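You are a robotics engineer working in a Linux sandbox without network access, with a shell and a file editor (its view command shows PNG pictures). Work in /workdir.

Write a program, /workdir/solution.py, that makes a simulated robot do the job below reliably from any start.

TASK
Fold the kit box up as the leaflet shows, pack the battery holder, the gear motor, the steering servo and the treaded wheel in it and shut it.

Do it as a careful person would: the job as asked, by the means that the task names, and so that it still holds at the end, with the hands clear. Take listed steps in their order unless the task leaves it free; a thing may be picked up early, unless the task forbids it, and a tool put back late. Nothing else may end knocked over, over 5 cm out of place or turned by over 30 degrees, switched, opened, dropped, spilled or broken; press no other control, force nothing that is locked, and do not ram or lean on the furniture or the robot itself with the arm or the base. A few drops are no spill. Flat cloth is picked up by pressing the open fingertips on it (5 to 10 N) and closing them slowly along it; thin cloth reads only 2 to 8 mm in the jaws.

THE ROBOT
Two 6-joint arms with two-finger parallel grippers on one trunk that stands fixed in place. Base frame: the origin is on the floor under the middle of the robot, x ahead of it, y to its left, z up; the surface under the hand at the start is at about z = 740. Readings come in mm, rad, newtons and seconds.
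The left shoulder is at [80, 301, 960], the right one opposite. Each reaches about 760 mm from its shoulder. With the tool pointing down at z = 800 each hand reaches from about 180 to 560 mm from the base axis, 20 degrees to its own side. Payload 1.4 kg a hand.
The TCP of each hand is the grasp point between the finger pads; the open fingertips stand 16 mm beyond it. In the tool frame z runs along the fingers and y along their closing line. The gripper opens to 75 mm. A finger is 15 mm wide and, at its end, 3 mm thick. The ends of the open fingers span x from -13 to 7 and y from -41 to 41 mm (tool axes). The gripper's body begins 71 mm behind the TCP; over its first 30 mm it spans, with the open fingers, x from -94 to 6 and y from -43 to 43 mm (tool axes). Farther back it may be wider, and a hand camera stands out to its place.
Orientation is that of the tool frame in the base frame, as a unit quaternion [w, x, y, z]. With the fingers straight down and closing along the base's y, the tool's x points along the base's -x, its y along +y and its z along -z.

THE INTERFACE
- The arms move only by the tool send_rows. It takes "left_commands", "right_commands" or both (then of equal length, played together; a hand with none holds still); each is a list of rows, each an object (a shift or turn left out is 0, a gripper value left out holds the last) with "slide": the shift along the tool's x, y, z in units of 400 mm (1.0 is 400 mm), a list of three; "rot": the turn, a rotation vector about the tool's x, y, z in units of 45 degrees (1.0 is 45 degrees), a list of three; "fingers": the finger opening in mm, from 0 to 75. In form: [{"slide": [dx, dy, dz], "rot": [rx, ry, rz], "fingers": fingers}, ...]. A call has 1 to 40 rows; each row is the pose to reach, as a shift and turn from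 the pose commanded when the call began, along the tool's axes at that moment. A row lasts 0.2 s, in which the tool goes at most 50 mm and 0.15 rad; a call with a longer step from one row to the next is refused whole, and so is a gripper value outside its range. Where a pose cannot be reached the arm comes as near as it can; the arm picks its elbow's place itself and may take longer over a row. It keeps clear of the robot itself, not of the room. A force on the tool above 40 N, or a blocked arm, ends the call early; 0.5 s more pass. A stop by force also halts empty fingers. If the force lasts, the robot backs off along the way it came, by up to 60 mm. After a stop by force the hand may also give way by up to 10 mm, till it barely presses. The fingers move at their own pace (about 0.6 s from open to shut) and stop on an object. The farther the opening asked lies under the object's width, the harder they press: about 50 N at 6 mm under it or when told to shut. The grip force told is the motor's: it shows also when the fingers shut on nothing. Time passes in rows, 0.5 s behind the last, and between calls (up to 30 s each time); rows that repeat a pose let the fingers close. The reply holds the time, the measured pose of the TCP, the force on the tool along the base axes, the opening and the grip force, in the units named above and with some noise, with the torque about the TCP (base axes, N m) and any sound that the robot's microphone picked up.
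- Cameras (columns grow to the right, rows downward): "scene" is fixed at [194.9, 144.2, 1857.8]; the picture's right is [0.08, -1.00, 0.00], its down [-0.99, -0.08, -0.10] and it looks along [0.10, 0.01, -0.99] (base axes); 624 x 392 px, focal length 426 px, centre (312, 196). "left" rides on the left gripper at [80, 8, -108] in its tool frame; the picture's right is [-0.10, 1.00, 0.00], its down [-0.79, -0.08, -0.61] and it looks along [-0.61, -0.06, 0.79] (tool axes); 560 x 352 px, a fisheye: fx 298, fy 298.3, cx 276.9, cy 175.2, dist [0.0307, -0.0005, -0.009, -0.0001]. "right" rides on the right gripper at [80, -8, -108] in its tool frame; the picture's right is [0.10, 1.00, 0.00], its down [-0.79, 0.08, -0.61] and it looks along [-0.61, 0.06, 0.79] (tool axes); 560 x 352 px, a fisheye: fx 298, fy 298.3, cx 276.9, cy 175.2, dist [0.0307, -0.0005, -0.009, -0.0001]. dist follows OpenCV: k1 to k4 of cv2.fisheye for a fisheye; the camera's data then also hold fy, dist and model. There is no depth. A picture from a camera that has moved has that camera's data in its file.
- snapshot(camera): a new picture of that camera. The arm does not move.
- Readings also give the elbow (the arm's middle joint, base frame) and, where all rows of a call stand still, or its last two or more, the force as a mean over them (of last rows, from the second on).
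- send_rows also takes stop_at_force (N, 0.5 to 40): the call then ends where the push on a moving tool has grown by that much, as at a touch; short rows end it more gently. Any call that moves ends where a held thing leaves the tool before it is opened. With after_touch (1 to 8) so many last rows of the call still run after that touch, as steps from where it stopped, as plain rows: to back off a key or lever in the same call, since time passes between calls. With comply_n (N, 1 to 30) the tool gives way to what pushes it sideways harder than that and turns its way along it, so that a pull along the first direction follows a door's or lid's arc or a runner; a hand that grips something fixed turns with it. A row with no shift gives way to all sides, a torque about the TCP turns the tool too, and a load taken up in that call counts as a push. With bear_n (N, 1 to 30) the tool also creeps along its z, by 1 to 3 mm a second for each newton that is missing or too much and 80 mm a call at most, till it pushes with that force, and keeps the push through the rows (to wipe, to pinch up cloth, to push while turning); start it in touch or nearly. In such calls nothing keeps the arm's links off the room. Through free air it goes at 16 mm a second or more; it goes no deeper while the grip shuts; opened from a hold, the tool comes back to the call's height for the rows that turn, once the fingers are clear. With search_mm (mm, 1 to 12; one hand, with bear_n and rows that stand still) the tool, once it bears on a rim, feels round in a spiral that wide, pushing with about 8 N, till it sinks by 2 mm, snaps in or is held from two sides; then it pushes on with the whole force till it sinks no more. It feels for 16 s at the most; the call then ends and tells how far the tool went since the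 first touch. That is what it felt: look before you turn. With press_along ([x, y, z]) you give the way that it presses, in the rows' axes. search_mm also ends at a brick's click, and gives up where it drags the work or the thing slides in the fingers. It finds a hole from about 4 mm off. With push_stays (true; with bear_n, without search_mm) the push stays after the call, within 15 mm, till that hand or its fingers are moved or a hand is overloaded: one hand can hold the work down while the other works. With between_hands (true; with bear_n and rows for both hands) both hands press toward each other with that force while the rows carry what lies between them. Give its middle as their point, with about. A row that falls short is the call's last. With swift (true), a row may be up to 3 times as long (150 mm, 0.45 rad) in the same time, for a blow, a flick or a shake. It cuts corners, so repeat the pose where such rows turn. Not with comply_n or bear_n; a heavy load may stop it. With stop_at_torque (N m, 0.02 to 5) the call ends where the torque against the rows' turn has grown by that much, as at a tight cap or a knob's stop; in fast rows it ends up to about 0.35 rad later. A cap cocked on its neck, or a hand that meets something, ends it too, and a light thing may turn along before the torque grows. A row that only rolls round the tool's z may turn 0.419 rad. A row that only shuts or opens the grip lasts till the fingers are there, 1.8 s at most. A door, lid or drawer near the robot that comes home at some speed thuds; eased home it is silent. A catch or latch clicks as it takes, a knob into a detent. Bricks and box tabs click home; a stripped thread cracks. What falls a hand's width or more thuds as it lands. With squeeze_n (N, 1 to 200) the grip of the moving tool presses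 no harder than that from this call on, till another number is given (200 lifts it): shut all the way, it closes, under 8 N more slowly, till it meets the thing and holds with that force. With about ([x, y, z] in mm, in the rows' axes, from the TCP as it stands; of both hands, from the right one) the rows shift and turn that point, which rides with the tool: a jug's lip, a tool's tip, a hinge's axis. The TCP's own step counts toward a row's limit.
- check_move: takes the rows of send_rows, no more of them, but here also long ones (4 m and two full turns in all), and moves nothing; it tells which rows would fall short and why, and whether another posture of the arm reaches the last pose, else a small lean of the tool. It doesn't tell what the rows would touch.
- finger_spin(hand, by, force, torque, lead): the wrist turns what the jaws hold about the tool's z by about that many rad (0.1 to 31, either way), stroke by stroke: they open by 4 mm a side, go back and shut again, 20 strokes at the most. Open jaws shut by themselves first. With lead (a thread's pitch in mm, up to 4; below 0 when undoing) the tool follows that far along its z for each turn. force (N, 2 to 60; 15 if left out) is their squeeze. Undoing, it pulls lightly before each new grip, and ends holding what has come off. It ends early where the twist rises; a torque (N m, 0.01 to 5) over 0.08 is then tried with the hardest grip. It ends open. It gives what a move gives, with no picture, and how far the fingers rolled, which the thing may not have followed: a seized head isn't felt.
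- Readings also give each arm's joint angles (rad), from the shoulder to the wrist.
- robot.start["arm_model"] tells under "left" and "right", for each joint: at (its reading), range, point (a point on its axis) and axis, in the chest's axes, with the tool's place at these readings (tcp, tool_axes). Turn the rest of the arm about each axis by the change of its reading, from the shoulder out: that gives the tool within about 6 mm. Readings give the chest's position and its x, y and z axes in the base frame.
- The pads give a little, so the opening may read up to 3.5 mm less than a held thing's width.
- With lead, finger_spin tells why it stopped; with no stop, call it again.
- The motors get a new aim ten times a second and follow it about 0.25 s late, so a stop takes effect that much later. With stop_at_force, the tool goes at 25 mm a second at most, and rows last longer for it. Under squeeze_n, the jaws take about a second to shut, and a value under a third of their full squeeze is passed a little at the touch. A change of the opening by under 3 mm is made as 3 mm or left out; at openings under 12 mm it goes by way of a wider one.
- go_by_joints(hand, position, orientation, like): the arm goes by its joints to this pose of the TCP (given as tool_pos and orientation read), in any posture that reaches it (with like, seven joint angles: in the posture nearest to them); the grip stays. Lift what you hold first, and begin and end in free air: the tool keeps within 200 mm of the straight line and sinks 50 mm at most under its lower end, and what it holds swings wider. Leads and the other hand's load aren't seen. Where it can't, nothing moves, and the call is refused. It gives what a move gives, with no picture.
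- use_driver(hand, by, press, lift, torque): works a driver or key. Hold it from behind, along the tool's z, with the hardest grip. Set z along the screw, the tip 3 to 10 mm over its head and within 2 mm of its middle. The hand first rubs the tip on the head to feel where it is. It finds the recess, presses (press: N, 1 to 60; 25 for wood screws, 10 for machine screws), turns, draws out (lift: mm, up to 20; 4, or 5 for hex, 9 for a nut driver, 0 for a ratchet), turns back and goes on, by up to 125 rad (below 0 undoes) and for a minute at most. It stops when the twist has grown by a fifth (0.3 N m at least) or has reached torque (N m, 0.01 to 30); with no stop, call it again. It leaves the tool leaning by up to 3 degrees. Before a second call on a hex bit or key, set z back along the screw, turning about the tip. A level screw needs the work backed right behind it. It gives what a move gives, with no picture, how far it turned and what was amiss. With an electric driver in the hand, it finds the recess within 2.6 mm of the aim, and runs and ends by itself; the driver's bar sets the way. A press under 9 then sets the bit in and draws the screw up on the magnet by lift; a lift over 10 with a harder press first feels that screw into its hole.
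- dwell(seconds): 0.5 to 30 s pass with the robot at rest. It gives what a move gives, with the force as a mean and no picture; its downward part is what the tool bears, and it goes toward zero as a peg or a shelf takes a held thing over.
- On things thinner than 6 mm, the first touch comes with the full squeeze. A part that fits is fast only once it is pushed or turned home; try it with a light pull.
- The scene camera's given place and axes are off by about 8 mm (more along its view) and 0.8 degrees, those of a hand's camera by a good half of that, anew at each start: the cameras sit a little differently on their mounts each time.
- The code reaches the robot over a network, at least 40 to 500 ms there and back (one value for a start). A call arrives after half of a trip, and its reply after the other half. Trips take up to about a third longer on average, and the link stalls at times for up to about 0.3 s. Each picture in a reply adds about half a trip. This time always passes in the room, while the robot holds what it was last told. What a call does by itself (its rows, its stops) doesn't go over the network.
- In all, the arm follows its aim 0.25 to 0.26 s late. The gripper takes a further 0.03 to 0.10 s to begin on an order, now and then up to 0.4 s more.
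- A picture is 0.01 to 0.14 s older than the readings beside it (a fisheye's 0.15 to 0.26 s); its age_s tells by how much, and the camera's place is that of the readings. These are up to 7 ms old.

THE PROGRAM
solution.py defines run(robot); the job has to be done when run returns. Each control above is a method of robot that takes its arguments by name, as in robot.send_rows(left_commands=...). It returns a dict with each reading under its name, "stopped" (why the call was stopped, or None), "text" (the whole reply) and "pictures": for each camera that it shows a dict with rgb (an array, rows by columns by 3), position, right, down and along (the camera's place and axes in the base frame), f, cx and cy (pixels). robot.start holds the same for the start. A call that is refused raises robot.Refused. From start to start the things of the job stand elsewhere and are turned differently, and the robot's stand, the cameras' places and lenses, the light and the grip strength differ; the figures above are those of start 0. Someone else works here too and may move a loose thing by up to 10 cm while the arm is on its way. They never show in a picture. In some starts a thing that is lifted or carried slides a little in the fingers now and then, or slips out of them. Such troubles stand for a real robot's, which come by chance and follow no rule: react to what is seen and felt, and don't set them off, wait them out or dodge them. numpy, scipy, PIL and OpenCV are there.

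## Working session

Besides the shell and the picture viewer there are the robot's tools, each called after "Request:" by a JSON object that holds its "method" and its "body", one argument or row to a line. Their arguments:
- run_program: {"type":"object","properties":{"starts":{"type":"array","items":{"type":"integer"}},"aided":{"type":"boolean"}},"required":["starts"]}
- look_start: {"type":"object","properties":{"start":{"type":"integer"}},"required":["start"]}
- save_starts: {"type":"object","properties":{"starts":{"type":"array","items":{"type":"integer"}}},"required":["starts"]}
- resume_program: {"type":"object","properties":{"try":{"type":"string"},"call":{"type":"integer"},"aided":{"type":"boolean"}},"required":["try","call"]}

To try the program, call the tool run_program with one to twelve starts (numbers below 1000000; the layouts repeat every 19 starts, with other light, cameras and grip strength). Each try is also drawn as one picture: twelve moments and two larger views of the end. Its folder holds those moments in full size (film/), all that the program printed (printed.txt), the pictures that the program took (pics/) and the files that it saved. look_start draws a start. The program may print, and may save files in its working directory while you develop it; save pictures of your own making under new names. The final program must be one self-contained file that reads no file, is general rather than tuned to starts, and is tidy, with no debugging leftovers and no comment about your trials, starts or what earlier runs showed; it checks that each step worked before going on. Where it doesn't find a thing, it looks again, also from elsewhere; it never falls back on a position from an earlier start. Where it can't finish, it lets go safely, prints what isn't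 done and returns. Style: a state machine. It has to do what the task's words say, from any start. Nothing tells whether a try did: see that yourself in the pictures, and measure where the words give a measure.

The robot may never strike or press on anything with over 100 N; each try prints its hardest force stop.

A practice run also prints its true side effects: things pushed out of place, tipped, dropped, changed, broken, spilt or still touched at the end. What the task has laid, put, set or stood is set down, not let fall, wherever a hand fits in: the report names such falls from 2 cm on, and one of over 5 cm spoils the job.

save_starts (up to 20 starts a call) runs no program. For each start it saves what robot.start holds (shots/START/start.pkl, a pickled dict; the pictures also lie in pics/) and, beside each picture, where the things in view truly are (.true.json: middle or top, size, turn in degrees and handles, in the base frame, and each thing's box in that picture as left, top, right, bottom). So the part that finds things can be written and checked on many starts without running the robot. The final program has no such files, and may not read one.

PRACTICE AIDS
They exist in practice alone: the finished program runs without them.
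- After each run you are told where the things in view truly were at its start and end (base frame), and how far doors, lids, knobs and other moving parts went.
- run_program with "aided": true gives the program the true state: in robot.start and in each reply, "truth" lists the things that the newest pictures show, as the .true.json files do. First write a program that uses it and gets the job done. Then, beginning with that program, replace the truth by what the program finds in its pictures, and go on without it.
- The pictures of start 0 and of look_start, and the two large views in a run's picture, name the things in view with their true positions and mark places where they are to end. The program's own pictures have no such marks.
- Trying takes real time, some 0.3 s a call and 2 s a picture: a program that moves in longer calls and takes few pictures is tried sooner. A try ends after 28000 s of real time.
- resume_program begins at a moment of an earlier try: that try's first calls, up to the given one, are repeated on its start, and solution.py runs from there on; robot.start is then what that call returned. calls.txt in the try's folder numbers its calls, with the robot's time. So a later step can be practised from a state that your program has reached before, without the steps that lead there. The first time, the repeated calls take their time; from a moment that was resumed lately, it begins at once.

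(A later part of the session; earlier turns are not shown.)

```bash
cd /workdir; mkdir -p dev; cat > dev/base0.py <<'E'
import numpy as np, cv2, pickle, time
from scipy.spatial.transform import Rotation as Rot
def q2R(q): return Rot.from_quat([q[1],q[2],q[3],q[0]]).as_matrix()
def R2q(R):
    q=Rot.from_matrix(R).as_quat(); return [float(q[3]),float(q[0]),float(q[1]),float(q[2])]
def rv(v): return Rot.from_rotvec(v).as_matrix()
def Rx(a): return rv([np.radians(a),0,0])
def Ry(a): return rv([0,np.radians(a),0])
def Rz(a): return rv([0,0,np.radians(a)])
DOWN=np.diag([-1.,1,-1])
LOG=[]
class H:
    def __init__(s,robot,name):
        s.r=robot;s.n=name;s.upd(robot.start);s.cp=s.p.copy();s.cR=s.R.copy()
    def upd(s,r):
        s.p=np.array(r[s.n+'_tool_pos']);s.R=q2R(r[s.n+'_orientation']);s.last=r
    def rows(s,p,R,step=40,f=None):
        d=s.cR.T@(np.array(p)-s.cp);w=Rot.from_matrix(s.cR.T@R).as_rotvec()
        n=max(1,int(np.ceil(max(np.linalg.norm(d)/step,np.linalg.norm(w)/0.13))))
        rows=[dict(slide=list(d*k/n/400),rot=list(w*k/n/(np.pi/4))) for k in range(1,n+1)]
        if f is not None:
            for r in rows:r['fingers']=f
        return rows
    def go(s,p,R=None,step=40,f=None,**kw):
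        R=s.cR if R is None else R
        r=s.r.send_rows(**{s.n+'_commands':s.rows(p,R,step,f)},**kw)
        s.cp=np.array(p,float);s.cR=R;s.upd(r)
        print(s.n,'go',np.round(p),'err',(s.p-s.cp).round(1),np.degrees(Rot.from_matrix(s.R@R.T).as_rotvec()).round(1),'F',r[s.n+'_ft_force'],r['stopped'],list(r['pictures']))
        return r
def snap(robot,c):
    r=robot.snapshot(camera=c);LOG.append(r);return r
E
cat > dev/e1.py <<'E'
def run(robot):
    import os
    print(os.getcwd(),os.listdir('.'),[a for a in dir(robot) if not a.startswith('_')])
    L=H(robot,'left');R=H(robot,'right')
    r=R.go([480,-20,960],Ry(-10)@DOWN)
    print(r['text']); print(r.keys())
    r=snap(robot,'right')
    print(r['text']); print(r.keys())
    for p,a in (([600,70,880],-15),([600,-90,880],-15),([640,70,960],-15),([640,-90,960],-15)):
        R.go(p,Ry(a)@DOWN);snap(robot,'right')
    R.go([400,0,960],Ry(20)@DOWN);snap(robot,'right');snap(robot,'scene')
    R.go([330,-250,960],DOWN)
    L.go([420,230,900],Ry(30)@DOWN);snap(robot,'left')
    L.go([330,60,880],Ry(30)@DOWN);snap(robot,'left')
    L.go([480,330,860],Ry(30)@DOWN);snap(robot,'left')
    L.go([300,500,960],DOWN);snap(robot,'scene')
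    pickle.dump(LOG,open('log.pkl','wb'))
E
cat dev/base0.py dev/e1.py > solution.py
```

```text
(no output)
```

Request:
{"method": "run_program", "body": {
  "starts": [0],
  "aided": true
}}

```text
start 0: the program ran to its end; ended at 20 s after 22 calls; force stops 0; side effects: none; picture: runs/002_start0/film.png
truly, at the start (base frame, mm): kit box middle [368.0, 117.0, 741.0], turned -30.0 degrees; battery holder middle [573.0, 13.0, 749.0], turned -137.0 degrees; kit box inside top [369.0, 119.0, 743.0], turned -30.0 degrees; gear motor middle [367.0, 530.0, 749.0], turned 68.0 degrees; steering servo middle [587.0, 440.0, 749.0], turned 14.0 degrees; treaded wheel middle [261.0, -211.0, 749.0], turned 151.0 degrees; kit box wall top middle [301.0, 2.0, 741.0], turned to -0.0 degrees (shut 90.0, open 0.0); kit box inner wall middle [287.0, -21.0, 741.0], turned to 0.0 degrees (shut 90.0, open 0.0); kit box front wall middle [315.0, 26.0, 741.0], turned to -0.0 degrees (shut 90.0, open 0.0); kit box left back ear middle [325.0, 264.0, 741.0], turned to 0.0 degrees (shut 90.0, open 0.0); kit box left front ear middle [218.0, 80.0, 741.0], turned to -0.0 degrees (shut 90.0, open 0.0); kit box left lid wing middle [386.0, 349.0, 741.0], turned to 0.0 degrees (shut 90.0, open 0.0); kit box right front ear middle [409.0, -31.0, 741.0], turned to -0.0 degrees (shut 90.0, open 0.0); kit box left side middle [272.0, 173.0, 741.0], turned to 0.0 degrees (shut 90.0, open 0.0); kit box back wall middle [421.0, 209.0, 741.0], turned to -0.0 degrees (shut 90.0, open 0.0); kit box lid middle [472.0, 295.0, 741.0], turned to 0.0 degrees (shut 90.0, open 0.0)
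truly, at the end (base frame, mm): kit box middle [368.0, 117.0, 741.0], turned -30.0 degrees; battery holder middle [573.0, 13.0, 749.0], turned -137.0 degrees; kit box inside top [369.0, 119.0, 743.0], turned -30.0 degrees; gear motor middle [367.0, 530.0, 749.0], turned 68.0 degrees; steering servo middle [587.0, 440.0, 749.0], turned 14.0 degrees; treaded wheel middle [261.0, -211.0, 749.0], turned 151.0 degrees; kit box left lid wing middle [386.0, 349.0, 741.0], turned to 0.0 degrees (shut 90.0, open 0.0); kit box left back ear middle [325.0, 264.0, 741.0], turned to 0.0 degrees (shut 90.0, open 0.0); kit box left side middle [272.0, 173.0, 741.0], turned to 0.0 degrees (shut 90.0, open 0.0); kit box lid middle [472.0, 295.0, 741.0], turned to 0.0 degrees (shut 90.0, open 0.0); kit box lid flap middle [520.0, 378.0, 741.0], turned to 0.0 degrees (shut 90.0, open 0.0); kit box back wall middle [421.0, 209.0, 741.0], turned to -0.0 degrees (shut 90.0, open 0.0)
truly, parts that move: kit box wall top turns from 90 (shut) to 0 (open) degrees: -0 at the start, -0 to -0 on the way, -0 at the end; kit box inner wall turns from 90 (shut) to 0 (open) degrees: 0 at the start, 0 to 0 on the way, 0 at the end; kit box front wall turns from 90 (shut) to 0 (open) degrees: -0 at the start, -0 to -0 on the way, -0 at the end; kit box left back ear turns from 90 (shut) to 0 (open) degrees: 0 at the start, 0 to 0 on the way, 0 at the end; kit box left front ear turns from 90 (shut) to 0 (open) degrees: -0 at the start, -0 to -0 on the way, -0 at the end; kit box left lid wing turns from 90 (shut) to 0 (open) degrees: 0 at the start, 0 to 0 on the way, 0 at the end; kit box right front ear turns from 90 (shut) to 0 (open) degrees: -0 at the start, -0 to -0 on the way, -0 at the end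; kit box left side turns from 90 (shut) to 0 (open) degrees: 0 at the start, 0 to 0 on the way, 0 at the end
] err [-61.3   5.3   0.2] [1.  2.3 0.1] F [-5.6, -4.5, -2.9] None []
time: 1.7
left_tool_pos: [299.4, 321.6, 951.2]
left_orientation: [-0.002, 0.006, 1.0, 0.003]
left_ft_force: [1.0, 0.2, -0.5]
left_ft_torque: [0.01, -0.03, 0.02]
left_opening: 74.9
left_finger_force: 0.1
left_joint angles: [-0.07, 0.054, 0.0, 1.885, 1.206, 1.576, -0.082]
left_elbow: [94.1, 302.1, 1224.2]
right_tool_pos: [418.7, -14.7, 960.2]
right_orientation: [0.067, 0.0, 0.998, 0.009]
right_ft_force: [-5.6, -4.5, -2.9]
right_ft_torque: [0.06, -0.03, -0.03]
right_opening: 74.9
right_finger_force: 0.0
right_joint angles: [0.639, 0.887, 0.0, 0.613, 1.524, 1.637, 0.635]
right_elbow: [239.9, -166.0, 1126.9]
right hand out of reach, approached as far as the arm can: row 5 (row 5: joint 4 at its end (1 is at the shoulder); short by 24.0 mm and 0.017 rad)
right joints allow a turn about the tool's z of: [1.396, 0.0]
chest position: [-0.2, -0.0, 960.0]
chest axes: [[1.0, 0.0, 0.0], [0.0, 1.0, 0.0], [0.0, 0.0, 1.0]]
dict_keys(['stopped', 'text', 'time', 'left_tool_pos', 'left_orientation', 'left_ft_force', 'left_ft_torque', 'left_opening', 'left_finger_force', 'left_joint angles', 'left_elbow', 'right_tool_pos', 'right_orientation', 'right_ft_force', 'right_ft_torque', 'right_opening', 'right_finger_force', 'right_joint angles', 'right_elbow', 'right hand out of reach, approached as far as the arm can', "right joints allow a turn about the tool's z of", 'chest position', 'chest axes', 'truth', 'pictures'])
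taken
dict_keys(['stopped', 'text', 'taken', 'truth', 'pictures'])
right go [600  70 880] err [-175.6  -80.6   73.5] [0.9 6.9 0.1] F [-4.8, -4.1, -2.3] None []
right go [600 -90 880] err [-174.   -83.6   62.6] [ 0.   7.3 -0.1] F [4.9, 2.4, 1.5] None []
right go [640  70 960] err [-190.4 -166.6   24.9] [1.  6.7 0.4] F [-4.2, -2.0, -2.4] None []
right go [640 -90 960] err [-185.4 -166.6   18.3] [ 0.1  7.4 -0.2] F [4.2, 0.1, 1.9] None []
right go [400   0 960] err [ -51.5 -217.4   31.3] [  0.7 -12.9  -0. ] F [3.0, 0.1, 0.9] None []
right go [ 330 -250  960] err [ -52.4 -214.7   11.1] [  0.6 -12.4  -0.6] F [-0.1, 0.0, 0.5] None []
left go [420 230 900] err [-45.8  31.8  19. ] [  0.4 -10.7  -0.5] F [-3.6, -0.6, -0.9] None []
left go [330  60 880] err [-38.   35.4  -0.7] [  0.2 -10.9  -0.8] F [1.2, -0.6, -0.4] None []
left go [480 330 860] err [-68.4 -23.4  26.5] [ -0.2 -11.4   0.1] F [-3.4, -0.3, 0.1] None []
left go [300 500 960] err [-82.  -19.9  -8. ] [  0.8 -11.   -0.5] F [1.9, 0.9, 0.5] None []
```

```bash
cd /workdir; ls -R runs/002_start0 | head -70; head -c 1200 runs/002_start0/printed.txt; cat runs/002_start0/calls.txt | cut -c1-200| head
```

```text
runs/002_start0:
calls.txt
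film
film.png
log.pkl
pics
printed.txt
solution.py

runs/002_start0/film:
00_0s.png
01_0s.png
02_6s.png
03_6s.png
04_10s.png
05_10s.png
06_15s.png
07_15s.png
08_20s.png
09_20s.png
10_20s.png
11_20s.png

runs/002_start0/pics:
000_left.json
000_left.png
000_right.json
000_right.png
000_scene.json
000_scene.png
002_right.json
002_right.png
004_right.json
004_right.png
006_right.json
006_right.png
009_right.json
009_right.png
011_right.json
011_right.png
013_right.json
013_right.png
014_scene.json
014_scene.png
017_left.json
017_left.png
020_left.json
020_left.png
022_left.json
022_left.png
024_scene.json
024_scene.png
/workdir/runs/002_start0 ['.link', 'solution.py', 'printed.txt', 'pics'] ['Refused', 'start']
right go [480 -20 960] err [-61.3   5.3   0.2] [1.  2.3 0.1] F [-5.6, -4.5, -2.9] None []
time: 1.7
left_tool_pos: [299.4, 321.6, 951.2]
left_orientation: [-0.002, 0.006, 1.0, 0.003]
left_ft_force: [1.0, 0.2, -0.5]
left_ft_torque: [0.01, -0.03, 0.02]
left_opening: 74.9
left_finger_force: 0.1
left_joint angles: [-0.07, 0.054, 0.0, 1.885, 1.206, 1.576, -0.082]
left_elbow: [94.1, 302.1, 1224.2]
right_tool_pos: [418.7, -14.7, 960.2]
right_orientation: [0.067, 0.0, 0.998, 0.009]
right_ft_force: [-5.6, -4.5, -2.9]
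right_ft_torque: [0.06, -0.03, -0.03]
right_opening: 74.9
right_finger_force: 0.0
right_joint angles: [0.639, 0.887, 0.0, 0.613, 1.524, 1.637, 0.635]
right_elbow: [239.9, -166.0, 1126.9]
right hand out of reach, approached as far as the arm can: row 5 (row 5: joint 4 at its end (1 is at the shoulder); short by 24.0 mm and 0.017 rad)
right joints allow a turn about the tool's z of: [1.396, 0.0]
chest position: [-0.2, -0.0, 960.0]
chest axes: [[1.0, 0.0, 0.0], [0.0, 1.0, 0.0], [0.0, 0.0, 1.0]]
dict_keys(['stopped', 'text', 'time', 'left_tool_pos', 'left_orientation', 'left_ft_force', 'le1 1.7 s send_rows
2 1.9 s snapshot
3 2.9 s send_rows
4 3.1 s snapshot
5 4.6 s send_rows
6 4.8 s snapshot
7 6.2 s send_rows
8 6.4 s snapshot
9 7.9 s send_rows
10 8.1 s snapshot
```

View /workdir/runs/002_start0/film.png

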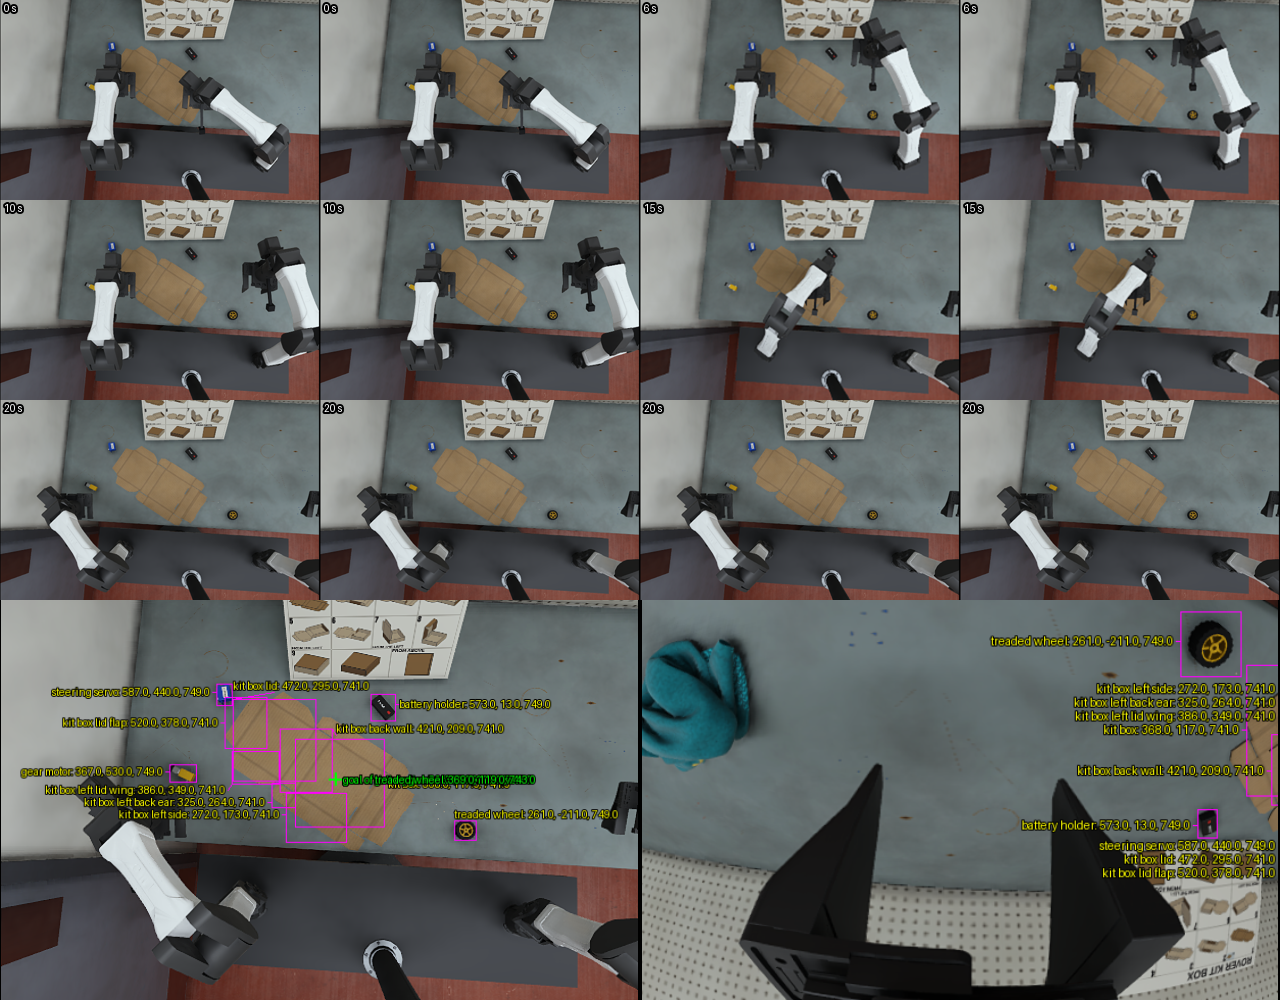

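```bash
cd /workdir; cat > dev/kin.py <<'E'
import numpy as np
from scipy.spatial.transform import Rotation as Rot
def q2R(q): return Rot.from_quat([q[1],q[2],q[3],q[0]]).as_matrix()
def R2q(R):
    q=Rot.from_matrix(R).as_quat(); return [float(q[3]),float(q[0]),float(q[1]),float(q[2])]
def rv(v):
    v=np.asarray(v,float);a=np.sqrt(v@v)
    if a<1e-12: return np.eye(3)
    x,y,z=v/a;K=np.array([[0,-z,y],[z,0,-x],[-y,x,0]])
    return np.eye(3)+np.sin(a)*K+(1-np.cos(a))*K@K
def logR(R): return Rot.from_matrix(R).as_rotvec()
def Rx(a): return rv([np.radians(a),0,0])
def Ry(a): return rv([0,np.radians(a),0])
def Rz(a): return rv([0,0,np.radians(a)])
DOWN=np.diag([-1.,1,-1])
IDX=[0,1,3,4,5,6]
class Kin:
    def __init__(s,m,chest=(0,0,960)):
        s.q0=np.array(m['at'])[IDX];s.lim=np.array(m['range'])[IDX]
        s.pt=np.array(m['point'])[IDX]+chest;a=np.array(m['axis'])[IDX];s.ax=a/np.linalg.norm(a,axis=1)[:,None]
        s.tcp=np.array(m['tcp'])+chest
        u,_,v=np.linalg.svd(np.array(m['tool_axes']).T);s.R0=u@v
    def fk(s,q,full=False):
        R=np.eye(3);t=np.zeros(3);P=[];A=[]
        for i in range(6):
            P.append(R@s.pt[i]+t);A.append(R@s.ax[i])
            Q=rv(s.ax[i]*(q[i]-s.q0[i]));t=t+R@(s.pt[i]-Q@s.pt[i]);R=R@Q
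        if full: return R@s.tcp+t,R@s.R0,np.array(P),np.array(A)
        return R@s.tcp+t,R@s.R0
    def ik(s,p,R,q=None,it=40):
        q=np.array(s.q0 if q is None else q,float)
        for k in range(it):
            p1,R1,P,A=s.fk(q,True)
            e=np.r_[(p-p1)/200,logR(R@R1.T)]
            if e@e<1e-9: break
            J=np.vstack([np.cross(A,p1-P).T/200,A.T])
            dq=np.linalg.solve(J.T@J+1e-4*np.eye(6),J.T@e)
            q+=dq*min(1,0.4/np.abs(dq).max())
        m=min((q-s.lim[:,0]).min(),(s.lim[:,1]-q).min())
        if e@e>1e-5: m=-9
        return q,m
E
cat > dev/t1.py <<'E'
import sys;sys.path.insert(0,'dev')
from kin import *
import pickle
np.set_printoptions(suppress=True,precision=3,linewidth=150)
for st in (0,3):
  d=pickle.load(open(f'shots/{st}/start.pkl','rb'))
  for h in ('left','right'):
    K=Kin(d['arm_model'][h])
    q=np.array(d[h+'_joint angles'])[IDX]
    p,R=K.fk(q);print(h,p-d[h+'_tool_pos'],logR(R@q2R(d[h+'_orientation']).T))
    p,R,P,A=K.fk([0,0,np.pi/2,0,np.pi/2,0],True);print(np.c_[P,A]);print(p,R.ravel())
d=pickle.load(open(f'shots/0/start.pkl','rb'));K=Kin(d['arm_model']['right'])
print(K.fk(np.array([0.639, 0.887, 0.613, 1.524, 1.637, 0.635])))
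K=Kin(d['arm_model']['left'])
for tilt in (-40,-30,-20,-10,0,10,20,30,45,60,75,90):
    s=''
    for z in (750,800,850,900,950,1000):
        ok=[];q=K.q0
        for r in list(range(340,900,10)):
            q1,m=K.ik(np.array([60+r,300,z]),Ry(-tilt)@DOWN,q)
            if m>0: ok.append(r);q=q1
        q=K.q0
        for r in list(range(340,0,-10)):
            q1,m=K.ik(np.array([60+r,300,z]),Ry(-tilt)@DOWN,q)
            if m>0: ok.append(r);q=q1
        s+=f' z{z}: {min(ok) if ok else 0}-{max(ok) if ok else 0}'
    print('tilt out',tilt,s)
E
python3 dev/t1.py
```

```text
left [-0.543 -0.015 -0.355] [-0.001  0.002 -0.   ]
[[  60.     300.     919.1      0.       0.      -1.   ]
 [  80.049  299.973  960.       0.       1.       0.   ]
 [  79.976  299.947 1223.995    0.       1.       0.   ]
 [ 325.05   299.943 1283.988    0.       1.       0.   ]
 [ 399.026  299.952 1323.421   -0.       0.       1.   ]
 [ 434.351  299.968 1283.947   -1.       0.      -0.   ]]
[ 565.312  299.967 1239.907] [ 0.  0.  1.  0.  1. -0. -1.  0.  0.]
right [-0.227 -0.02   0.805] [ 0.001 -0.001 -0.   ]
[[  60.    -300.     919.1      0.       0.       1.   ]
 [  79.936 -299.972  960.      -0.       1.       0.   ]
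 [  80.04  -299.979 1224.029   -0.       1.       0.   ]
 [ 324.922 -299.975 1284.007   -0.       1.       0.   ]
 [ 398.826 -299.982 1323.61     0.       0.      -1.   ]
 [ 434.223 -300.02  1284.09     1.       0.      -0.   ]]
[ 565.174 -299.96  1240.031] [ 0. -0.  1.  0.  1.  0. -1.  0.  0.]
left [-0.253 -0.113  0.06 ] [0.001 0.001 0.001]
[[  60.     300.     919.1      0.       0.      -1.   ]
 [  80.012  299.956  960.       0.       1.       0.   ]
 [  80.013  299.928 1223.965    0.       1.       0.   ]
 [ 325.007  299.989 1284.055    0.       1.      -0.   ]
 [ 399.029  299.97  1323.467   -0.      -0.       1.   ]
 [ 434.316  300.002 1284.037   -1.       0.      -0.   ]]
[ 565.309  299.998 1239.992] [ 0.  0.  1. -0.  1. -0. -1. -0.  0.]
right [ 0.017 -0.116  0.069] [-0.003 -0.001  0.001]
[[  60.    -300.     919.1      0.       0.       1.   ]
 [  79.941 -299.978  960.       0.       1.       0.   ]
 [  79.983 -299.959 1224.022    0.       1.       0.   ]
 [ 324.977 -299.948 1283.994    0.       1.      -0.   ]
 [ 398.943 -299.975 1323.497    0.      -0.      -1.   ]
 [ 434.278 -299.993 1283.963    1.       0.       0.   ]]
[ 565.258 -300.017 1239.991] [ 0. -0.  1. -0.  1.  0. -1. -0.  0.]
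(array([418.571, -14.775, 959.772]), array([[-0.991, -0.001,  0.133],
       [ 0.001,  1.   ,  0.017],
       [-0.133,  0.017, -0.991]]))
tilt out -40  z750: 10-300 z800: 10-290 z850: 10-260 z900: 10-200 z950: 0-0 z1000: 0-0
tilt out -30  z750: 10-350 z800: 10-340 z850: 10-310 z900: 10-260 z950: 40-160 z1000: 0-0
tilt out -20  z750: 10-400 z800: 10-390 z850: 10-370 z900: 10-330 z950: 30-260 z1000: 0-0
tilt out -10  z750: 20-450 z800: 10-440 z850: 10-420 z900: 10-390 z950: 30-340 z1000: 150-220
tilt out 0  z750: 60-490 z800: 10-480 z850: 10-470 z900: 10-450 z950: 30-410 z1000: 100-350
tilt out 10  z750: 100-530 z800: 30-520 z850: 10-510 z900: 10-500 z950: 30-470 z1000: 80-430
tilt out 20  z750: 140-570 z800: 90-570 z850: 20-560 z900: 20-540 z950: 40-520 z1000: 60-490
tilt out 30  z750: 190-610 z800: 150-610 z850: 70-600 z900: 40-590 z950: 40-560 z1000: 50-540
tilt out 45  z750: 250-670 z800: 240-670 z850: 140-660 z900: 120-650 z950: 70-630 z1000: 40-610
tilt out 60  z750: 330-720 z800: 300-720 z850: 280-720 z900: 180-710 z950: 160-700 z1000: 110-680
tilt out 75  z750: 470-740 z800: 420-750 z850: 340-750 z900: 320-750 z950: 220-740 z1000: 190-730
tilt out 90  z750: 590-740 z800: 570-760 z850: 530-770 z900: 470-770 z950: 340-770 z1000: 240-770
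```

```bash
cd /workdir; cat > dev/base1.py <<'E'
import cv2, pickle, time
np.set_printoptions(suppress=True,precision=3,linewidth=150)
LOG=[]
class H:
    def __init__(s,robot,name):
        s.r=robot;s.n=name;s.K=Kin(robot.start['arm_model'][name]);s.upd(robot.start);s.cp=s.p.copy();s.cR=s.R.copy()
    def upd(s,r):
        s.p=np.array(r[s.n+'_tool_pos']);s.R=q2R(r[s.n+'_orientation']);s.last=r;s.q=np.array(r[s.n+'_joint angles'])[IDX]
    def rows(s,p,R,step=40,f=None):
        d=s.cR.T@(np.array(p)-s.cp);w=logR(s.cR.T@R)
        n=max(1,int(np.ceil(max(np.linalg.norm(d)/step,np.linalg.norm(w)/0.13))))
        rows=[dict(slide=list(d*k/n/400),rot=list(w*k/n/(np.pi/4))) for k in range(1,n+1)]
        if f is not None:
            for r in rows:r['fingers']=f
        return rows
    def go(s,p,R=None,step=40,f=None,**kw):
        R=s.cR if R is None else R
        q,m=s.K.ik(np.array(p,float),R,s.q)
        if m<0.02: print('UNREACH',p,q); return
        r=s.r.send_rows(**{s.n+'_commands':s.rows(p,R,step,f)},**kw)
        s.cp=np.array(p,float);s.cR=R;s.upd(r)
        print(s.n,'go',np.round(p),'err',(s.p-s.cp).round(1),np.degrees(logR(s.R@R.T)).round(1),'dq',np.degrees(s.q-q).round(1),'F',r[s.n+'_ft_force'],r['stopped'],[(k,v) for k,v in r.items() if 'reach' in k])
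        return r
    def snap(s,c=None):
        r=s.r.snapshot(camera=c or s.n);LOG.append((s.last,r));return r
E
cat > dev/e1.py <<'E'
def run(robot):
    L=H(robot,'left');R=H(robot,'right')
    R.go([330,-250,960],DOWN)
    for p,a in (([560,60,960],35),([640,130,860],35),([640,30,860],35),([640,-50,860],45),([680,130,930],55),([680,30,930],60),([660,-50,930],60)):
        L.go(p,Ry(-a)@DOWN);L.snap()
    L.go([330,300,900],Ry(15)@DOWN);L.snap()
    L.go([300,160,900],Ry(15)@DOWN);L.snap()
    L.go([250,60,880],Ry(15)@DOWN);L.snap()
    L.go([230,20,820],Ry(15)@DOWN);L.snap()
    L.go([330,-30,820],Ry(5)@DOWN);L.snap()
    L.go([300,280,820],Ry(15)@DOWN);L.snap()
    L.go([430,330,820],Ry(15)@DOWN);L.snap()
    L.go([460,180,820],Ry(10)@DOWN,f=0);L.go(L.cp);L.snap()
    L.go([300,500,960],DOWN);L.snap('scene')
    pickle.dump(LOG,open('log.pkl','wb'))
E
cat dev/kin.py dev/base1.py dev/e1.py > solution.py
```

```text
(no output)
```

Request:
{"method": "run_program", "body": {
  "starts": [0],
  "aided": true
}}

```text
start 0: the program ran to its end; ended at 30 s after 31 calls; force stops 0; side effects: none; picture: runs/003_start0/film.png
truly, at the start (base frame, mm): kit box middle [368.0, 117.0, 741.0], turned -30.0 degrees; battery holder middle [573.0, 13.0, 749.0], turned -137.0 degrees; kit box inside top [369.0, 119.0, 743.0], turned -30.0 degrees; gear motor middle [367.0, 530.0, 749.0], turned 68.0 degrees; steering servo middle [587.0, 440.0, 749.0], turned 14.0 degrees; treaded wheel middle [261.0, -211.0, 749.0], turned 151.0 degrees; kit box wall top middle [301.0, 2.0, 741.0], turned to -0.0 degrees (shut 90.0, open 0.0); kit box inner wall middle [287.0, -21.0, 741.0], turned to 0.0 degrees (shut 90.0, open 0.0); kit box front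 wall middle [315.0, 26.0, 741.0], turned to -0.0 degrees (shut 90.0, open 0.0); kit box left back ear middle [325.0, 264.0, 741.0], turned to 0.0 degrees (shut 90.0, open 0.0); kit box left front ear middle [218.0, 80.0, 741.0], turned to -0.0 degrees (shut 90.0, open 0.0); kit box left lid wing middle [386.0, 349.0, 741.0], turned to 0.0 degrees (shut 90.0, open 0.0); kit box right front ear middle [409.0, -31.0, 741.0], turned to -0.0 degrees (shut 90.0, open 0.0); kit box left side middle [272.0, 173.0, 741.0], turned to 0.0 degrees (shut 90.0, open 0.0); kit box back wall middle [421.0, 209.0, 741.0], turned to -0.0 degrees (shut 90.0, open 0.0); kit box lid middle [472.0, 295.0, 741.0], turned to 0.0 degrees (shut 90.0, open 0.0)
truly, at the end (base frame, mm): kit box middle [368.0, 117.0, 741.0], turned -30.0 degrees; battery holder middle [573.0, 13.0, 749.0], turned -137.0 degrees; kit box inside top [369.0, 119.0, 743.0], turned -30.0 degrees; gear motor middle [367.0, 530.0, 749.0], turned 68.0 degrees; steering servo middle [587.0, 440.0, 749.0], turned 14.0 degrees; treaded wheel middle [261.0, -211.0, 749.0], turned 151.0 degrees; kit box left lid wing middle [386.0, 349.0, 741.0], turned to 0.0 degrees (shut 90.0, open 0.0); kit box inner wall middle [287.0, -21.0, 741.0], turned to 0.0 degrees (shut 90.0, open 0.0); kit box right front ear middle [409.0, -31.0, 741.0], turned to -0.0 degrees (shut 90.0, open 0.0); kit box left back ear middle [325.0, 264.0, 741.0], turned to 0.0 degrees (shut 90.0, open 0.0); kit box lid flap middle [520.0, 378.0, 741.0], turned to 0.0 degrees (shut 90.0, open 0.0); kit box wall top middle [301.0, 2.0, 741.0], turned to -0.0 degrees (shut 90.0, open 0.0); kit box lid middle [472.0, 295.0, 741.0], turned to 0.0 degrees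 (shut 90.0, open 0.0); kit box front wall middle [315.0, 26.0, 741.0], turned to -0.0 degrees (shut 90.0, open 0.0); kit box back wall middle [421.0, 209.0, 741.0], turned to -0.0 degrees (shut 90.0, open 0.0); kit box left side middle [272.0, 173.0, 741.0], turned to 0.0 degrees (shut 90.0, open 0.0)
truly, parts that move: kit box wall top turns from 90 (shut) to 0 (open) degrees: -0 at the start, -0 to -0 on the way, -0 at the end; kit box inner wall turns from 90 (shut) to 0 (open) degrees: 0 at the start, 0 to 0 on the way, 0 at the end; kit box front wall turns from 90 (shut) to 0 (open) degrees: -0 at the start, -0 to -0 on the way, -0 at the end; kit box left back ear turns from 90 (shut) to 0 (open) degrees: 0 at the start, 0 to 0 on the way, 0 at the end; kit box left front ear turns from 90 (shut) to 0 (open) degrees: -0 at the start, -0 to -0 on the way, -0 at the end; kit box left lid wing turns from 90 (shut) to 0 (open) degrees: 0 at the start, 0 to 0 on the way, 0 at the end; kit box right front ear turns from 90 (shut) to 0 (open) degrees: -0 at the start, -0 to -0 on the way, -0 at the end; kit box left side turns from 90 (shut) to 0 (open) degrees: 0 at the start, 0 to 0 on the way, 0 at the end
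right go [ 330 -250  960] err [ 0.9 -1.5 -0.1] [-0.3 -0.3 -0.1] dq [-0.2 -0.1  0.  -0.2  0.3 -0. ] F [0.8, -0.1, 0.2] None []
left go [560  60 960] err [2.3 0.1 4.2] [-0.7 -0.3 -0.2] dq [-0.3  0.1 -0.9  0.3 -0.6 -0.1] F [-3.8, 2.7, -0.4] None []
left go [640 130 860] err [-4.1 -1.   1.4] [0.  0.4 0.3] dq [ 0.3 -0.8  1.   0.4  0.2  0.6] F [-5.7, 2.2, 0.0] None []
UNREACH [640, 30, 860] [ 0.478  1.492 -0.072  1.162  1.838  0.401]
UNREACH [640, -50, 860] [0.617 1.483 0.022 0.95  1.992 0.464]
left go [680 130 930] err [ 0.1 -2.9 -6.9] [-0.4  0.7 -0.2] dq [ 0.2  0.9 -0.7  0.4 -0.4  0.4] F [6.8, -2.4, 0.6] None []
left go [680  30 930] err [ 1.  -2.   8.7] [-0.4 -0.3 -0.5] dq [ 0.   0.3 -2.2  1.5 -0.5 -0. ] F [2.8, -1.2, 1.0] None []
UNREACH [660, -50, 930] [ 0.632  1.473 -0.083  0.8    2.107  0.35 ]
left go [330 300 900] err [ 3.4 -0.8 -1.5] [-0.1 -0.3  0. ] dq [ 0.1  0.6 -0.6 -0.2 -0.1  0.1] F [1.4, -0.5, 0.0] None []
left go [300 160 900] err [-0.9  2.5 -1.6] [ 0.2 -0.1 -0.3] dq [-0.1 -0.2  0.7 -0.5  0.4 -0.4] F [-2.1, 0.7, 1.0] None []
left go [250  60 880] err [-3.6  0.2  0.7] [ 0.4 -0.2 -0.3] dq [ 0.5 -0.5  0.5  0.   0.3  0.3] F [-1.3, 2.8, 0.3] None []
left go [230  20 820] err [ 2.2 -0.1  3.2] [-0.2 -0.9 -0.1] dq [ 0.  -0.8  0.1 -0.1  0.5 -0.1] F [-2.1, 1.8, -0.2] None []
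left go [330 -30 820] err [-5.5 -0.2  4.9] [-0.7  0.   0. ] dq [ 0.4 -1.8  2.2 -0.8 -0.5  0.3] F [-4.0, 3.5, 0.6] None []
left go [300 280 820] err [ 0.2 -4.2 -1.1] [-0.3 -0.1  0.4] dq [ 0.5  0.1  0.1 -0.3 -0.5  0.8] F [2.1, 0.0, -0.3] None []
left go [430 330 820] err [-0.8 -2.6  6.1] [-0.4 -0.4  0.3] dq [ 0.2 -1.1  0.4  0.3 -0.4  0.3] F [-5.9, -0.7, 0.4] None []
left go [460 180 820] err [-0.3  0.9  6.4] [ 0.2 -0.6 -0.4] dq [ 0.1 -1.3  0.8 -0.   0.5 -0.2] F [-5.3, 0.9, 0.7] None []
left go [460. 180. 820.] err [-0.5  0.1  6.4] [ 0.2 -0.7 -0.5] dq [ 0.2 -1.3  0.8 -0.1  0.3 -0.2] F [-4.2, 0.7, -0.2] None []
left go [300 500 960] err [ 0.4 -1.6 -4.3] [-0.1  0.6  0.3] dq [ 0.4  0.5  0.5 -0.4  0.3  0.7] F [-1.3, 0.6, -1.3] None []
```

```bash
cd /workdir; ls runs/*/pics | tail -40
```

```text
runs/003_start0/pics:
000_left.json
000_left.png
000_right.json
000_right.png
000_scene.json
000_scene.png
003_left.json
003_left.png
006_left.json
006_left.png
007_left.json
007_left.png
008_left.json
008_left.png
010_left.json
010_left.png
012_left.json
012_left.png
013_left.json
013_left.png
016_left.json
016_left.png
018_left.json
018_left.png
020_left.json
020_left.png
022_left.json
022_left.png
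025_left.json
025_left.png
027_left.json
027_left.png
029_left.json
029_left.png
033_left.json
033_left.png
035_scene.json
035_scene.png
```

```bash
cd /workdir; cat > dev/mo.py <<'E'
#!/usr/bin/env python3
# montage: mo.py out cols scale rot files...
import sys,cv2,numpy as np,os
out,cols,sc,rot=sys.argv[1],int(sys.argv[2]),float(sys.argv[3]),int(sys.argv[4])
ims=[]
for f in sys.argv[5:]:
    im=cv2.imread(f)
    if rot and 'scene' not in f and 'film' not in f: im=np.ascontiguousarray(im[::-1,::-1])
    im=cv2.resize(im,(int(560*sc),int(352*sc)),interpolation=cv2.INTER_CUBIC if sc>1 else cv2.INTER_AREA)
    cv2.putText(im,os.path.basename(f)[:-4],(3,14),0,0.45,(0,255,255),1);ims.append(im)
while len(ims)%cols: ims.append(ims[0]*0)
cv2.imwrite('view/'+out+'.png',np.vstack([np.hstack(ims[i:i+cols]) for i in range(0,len(ims),cols)]))
E
chmod +x dev/mo.py; P=runs/003_start0/pics; dev/mo.py a 2 1.6 1 $P/00[3678]_left.png; dev/mo.py b 3 1.1 1 $P/01*_left.png $P/02*_left.png $P/03*_left.png
```

```text
(no output)
```

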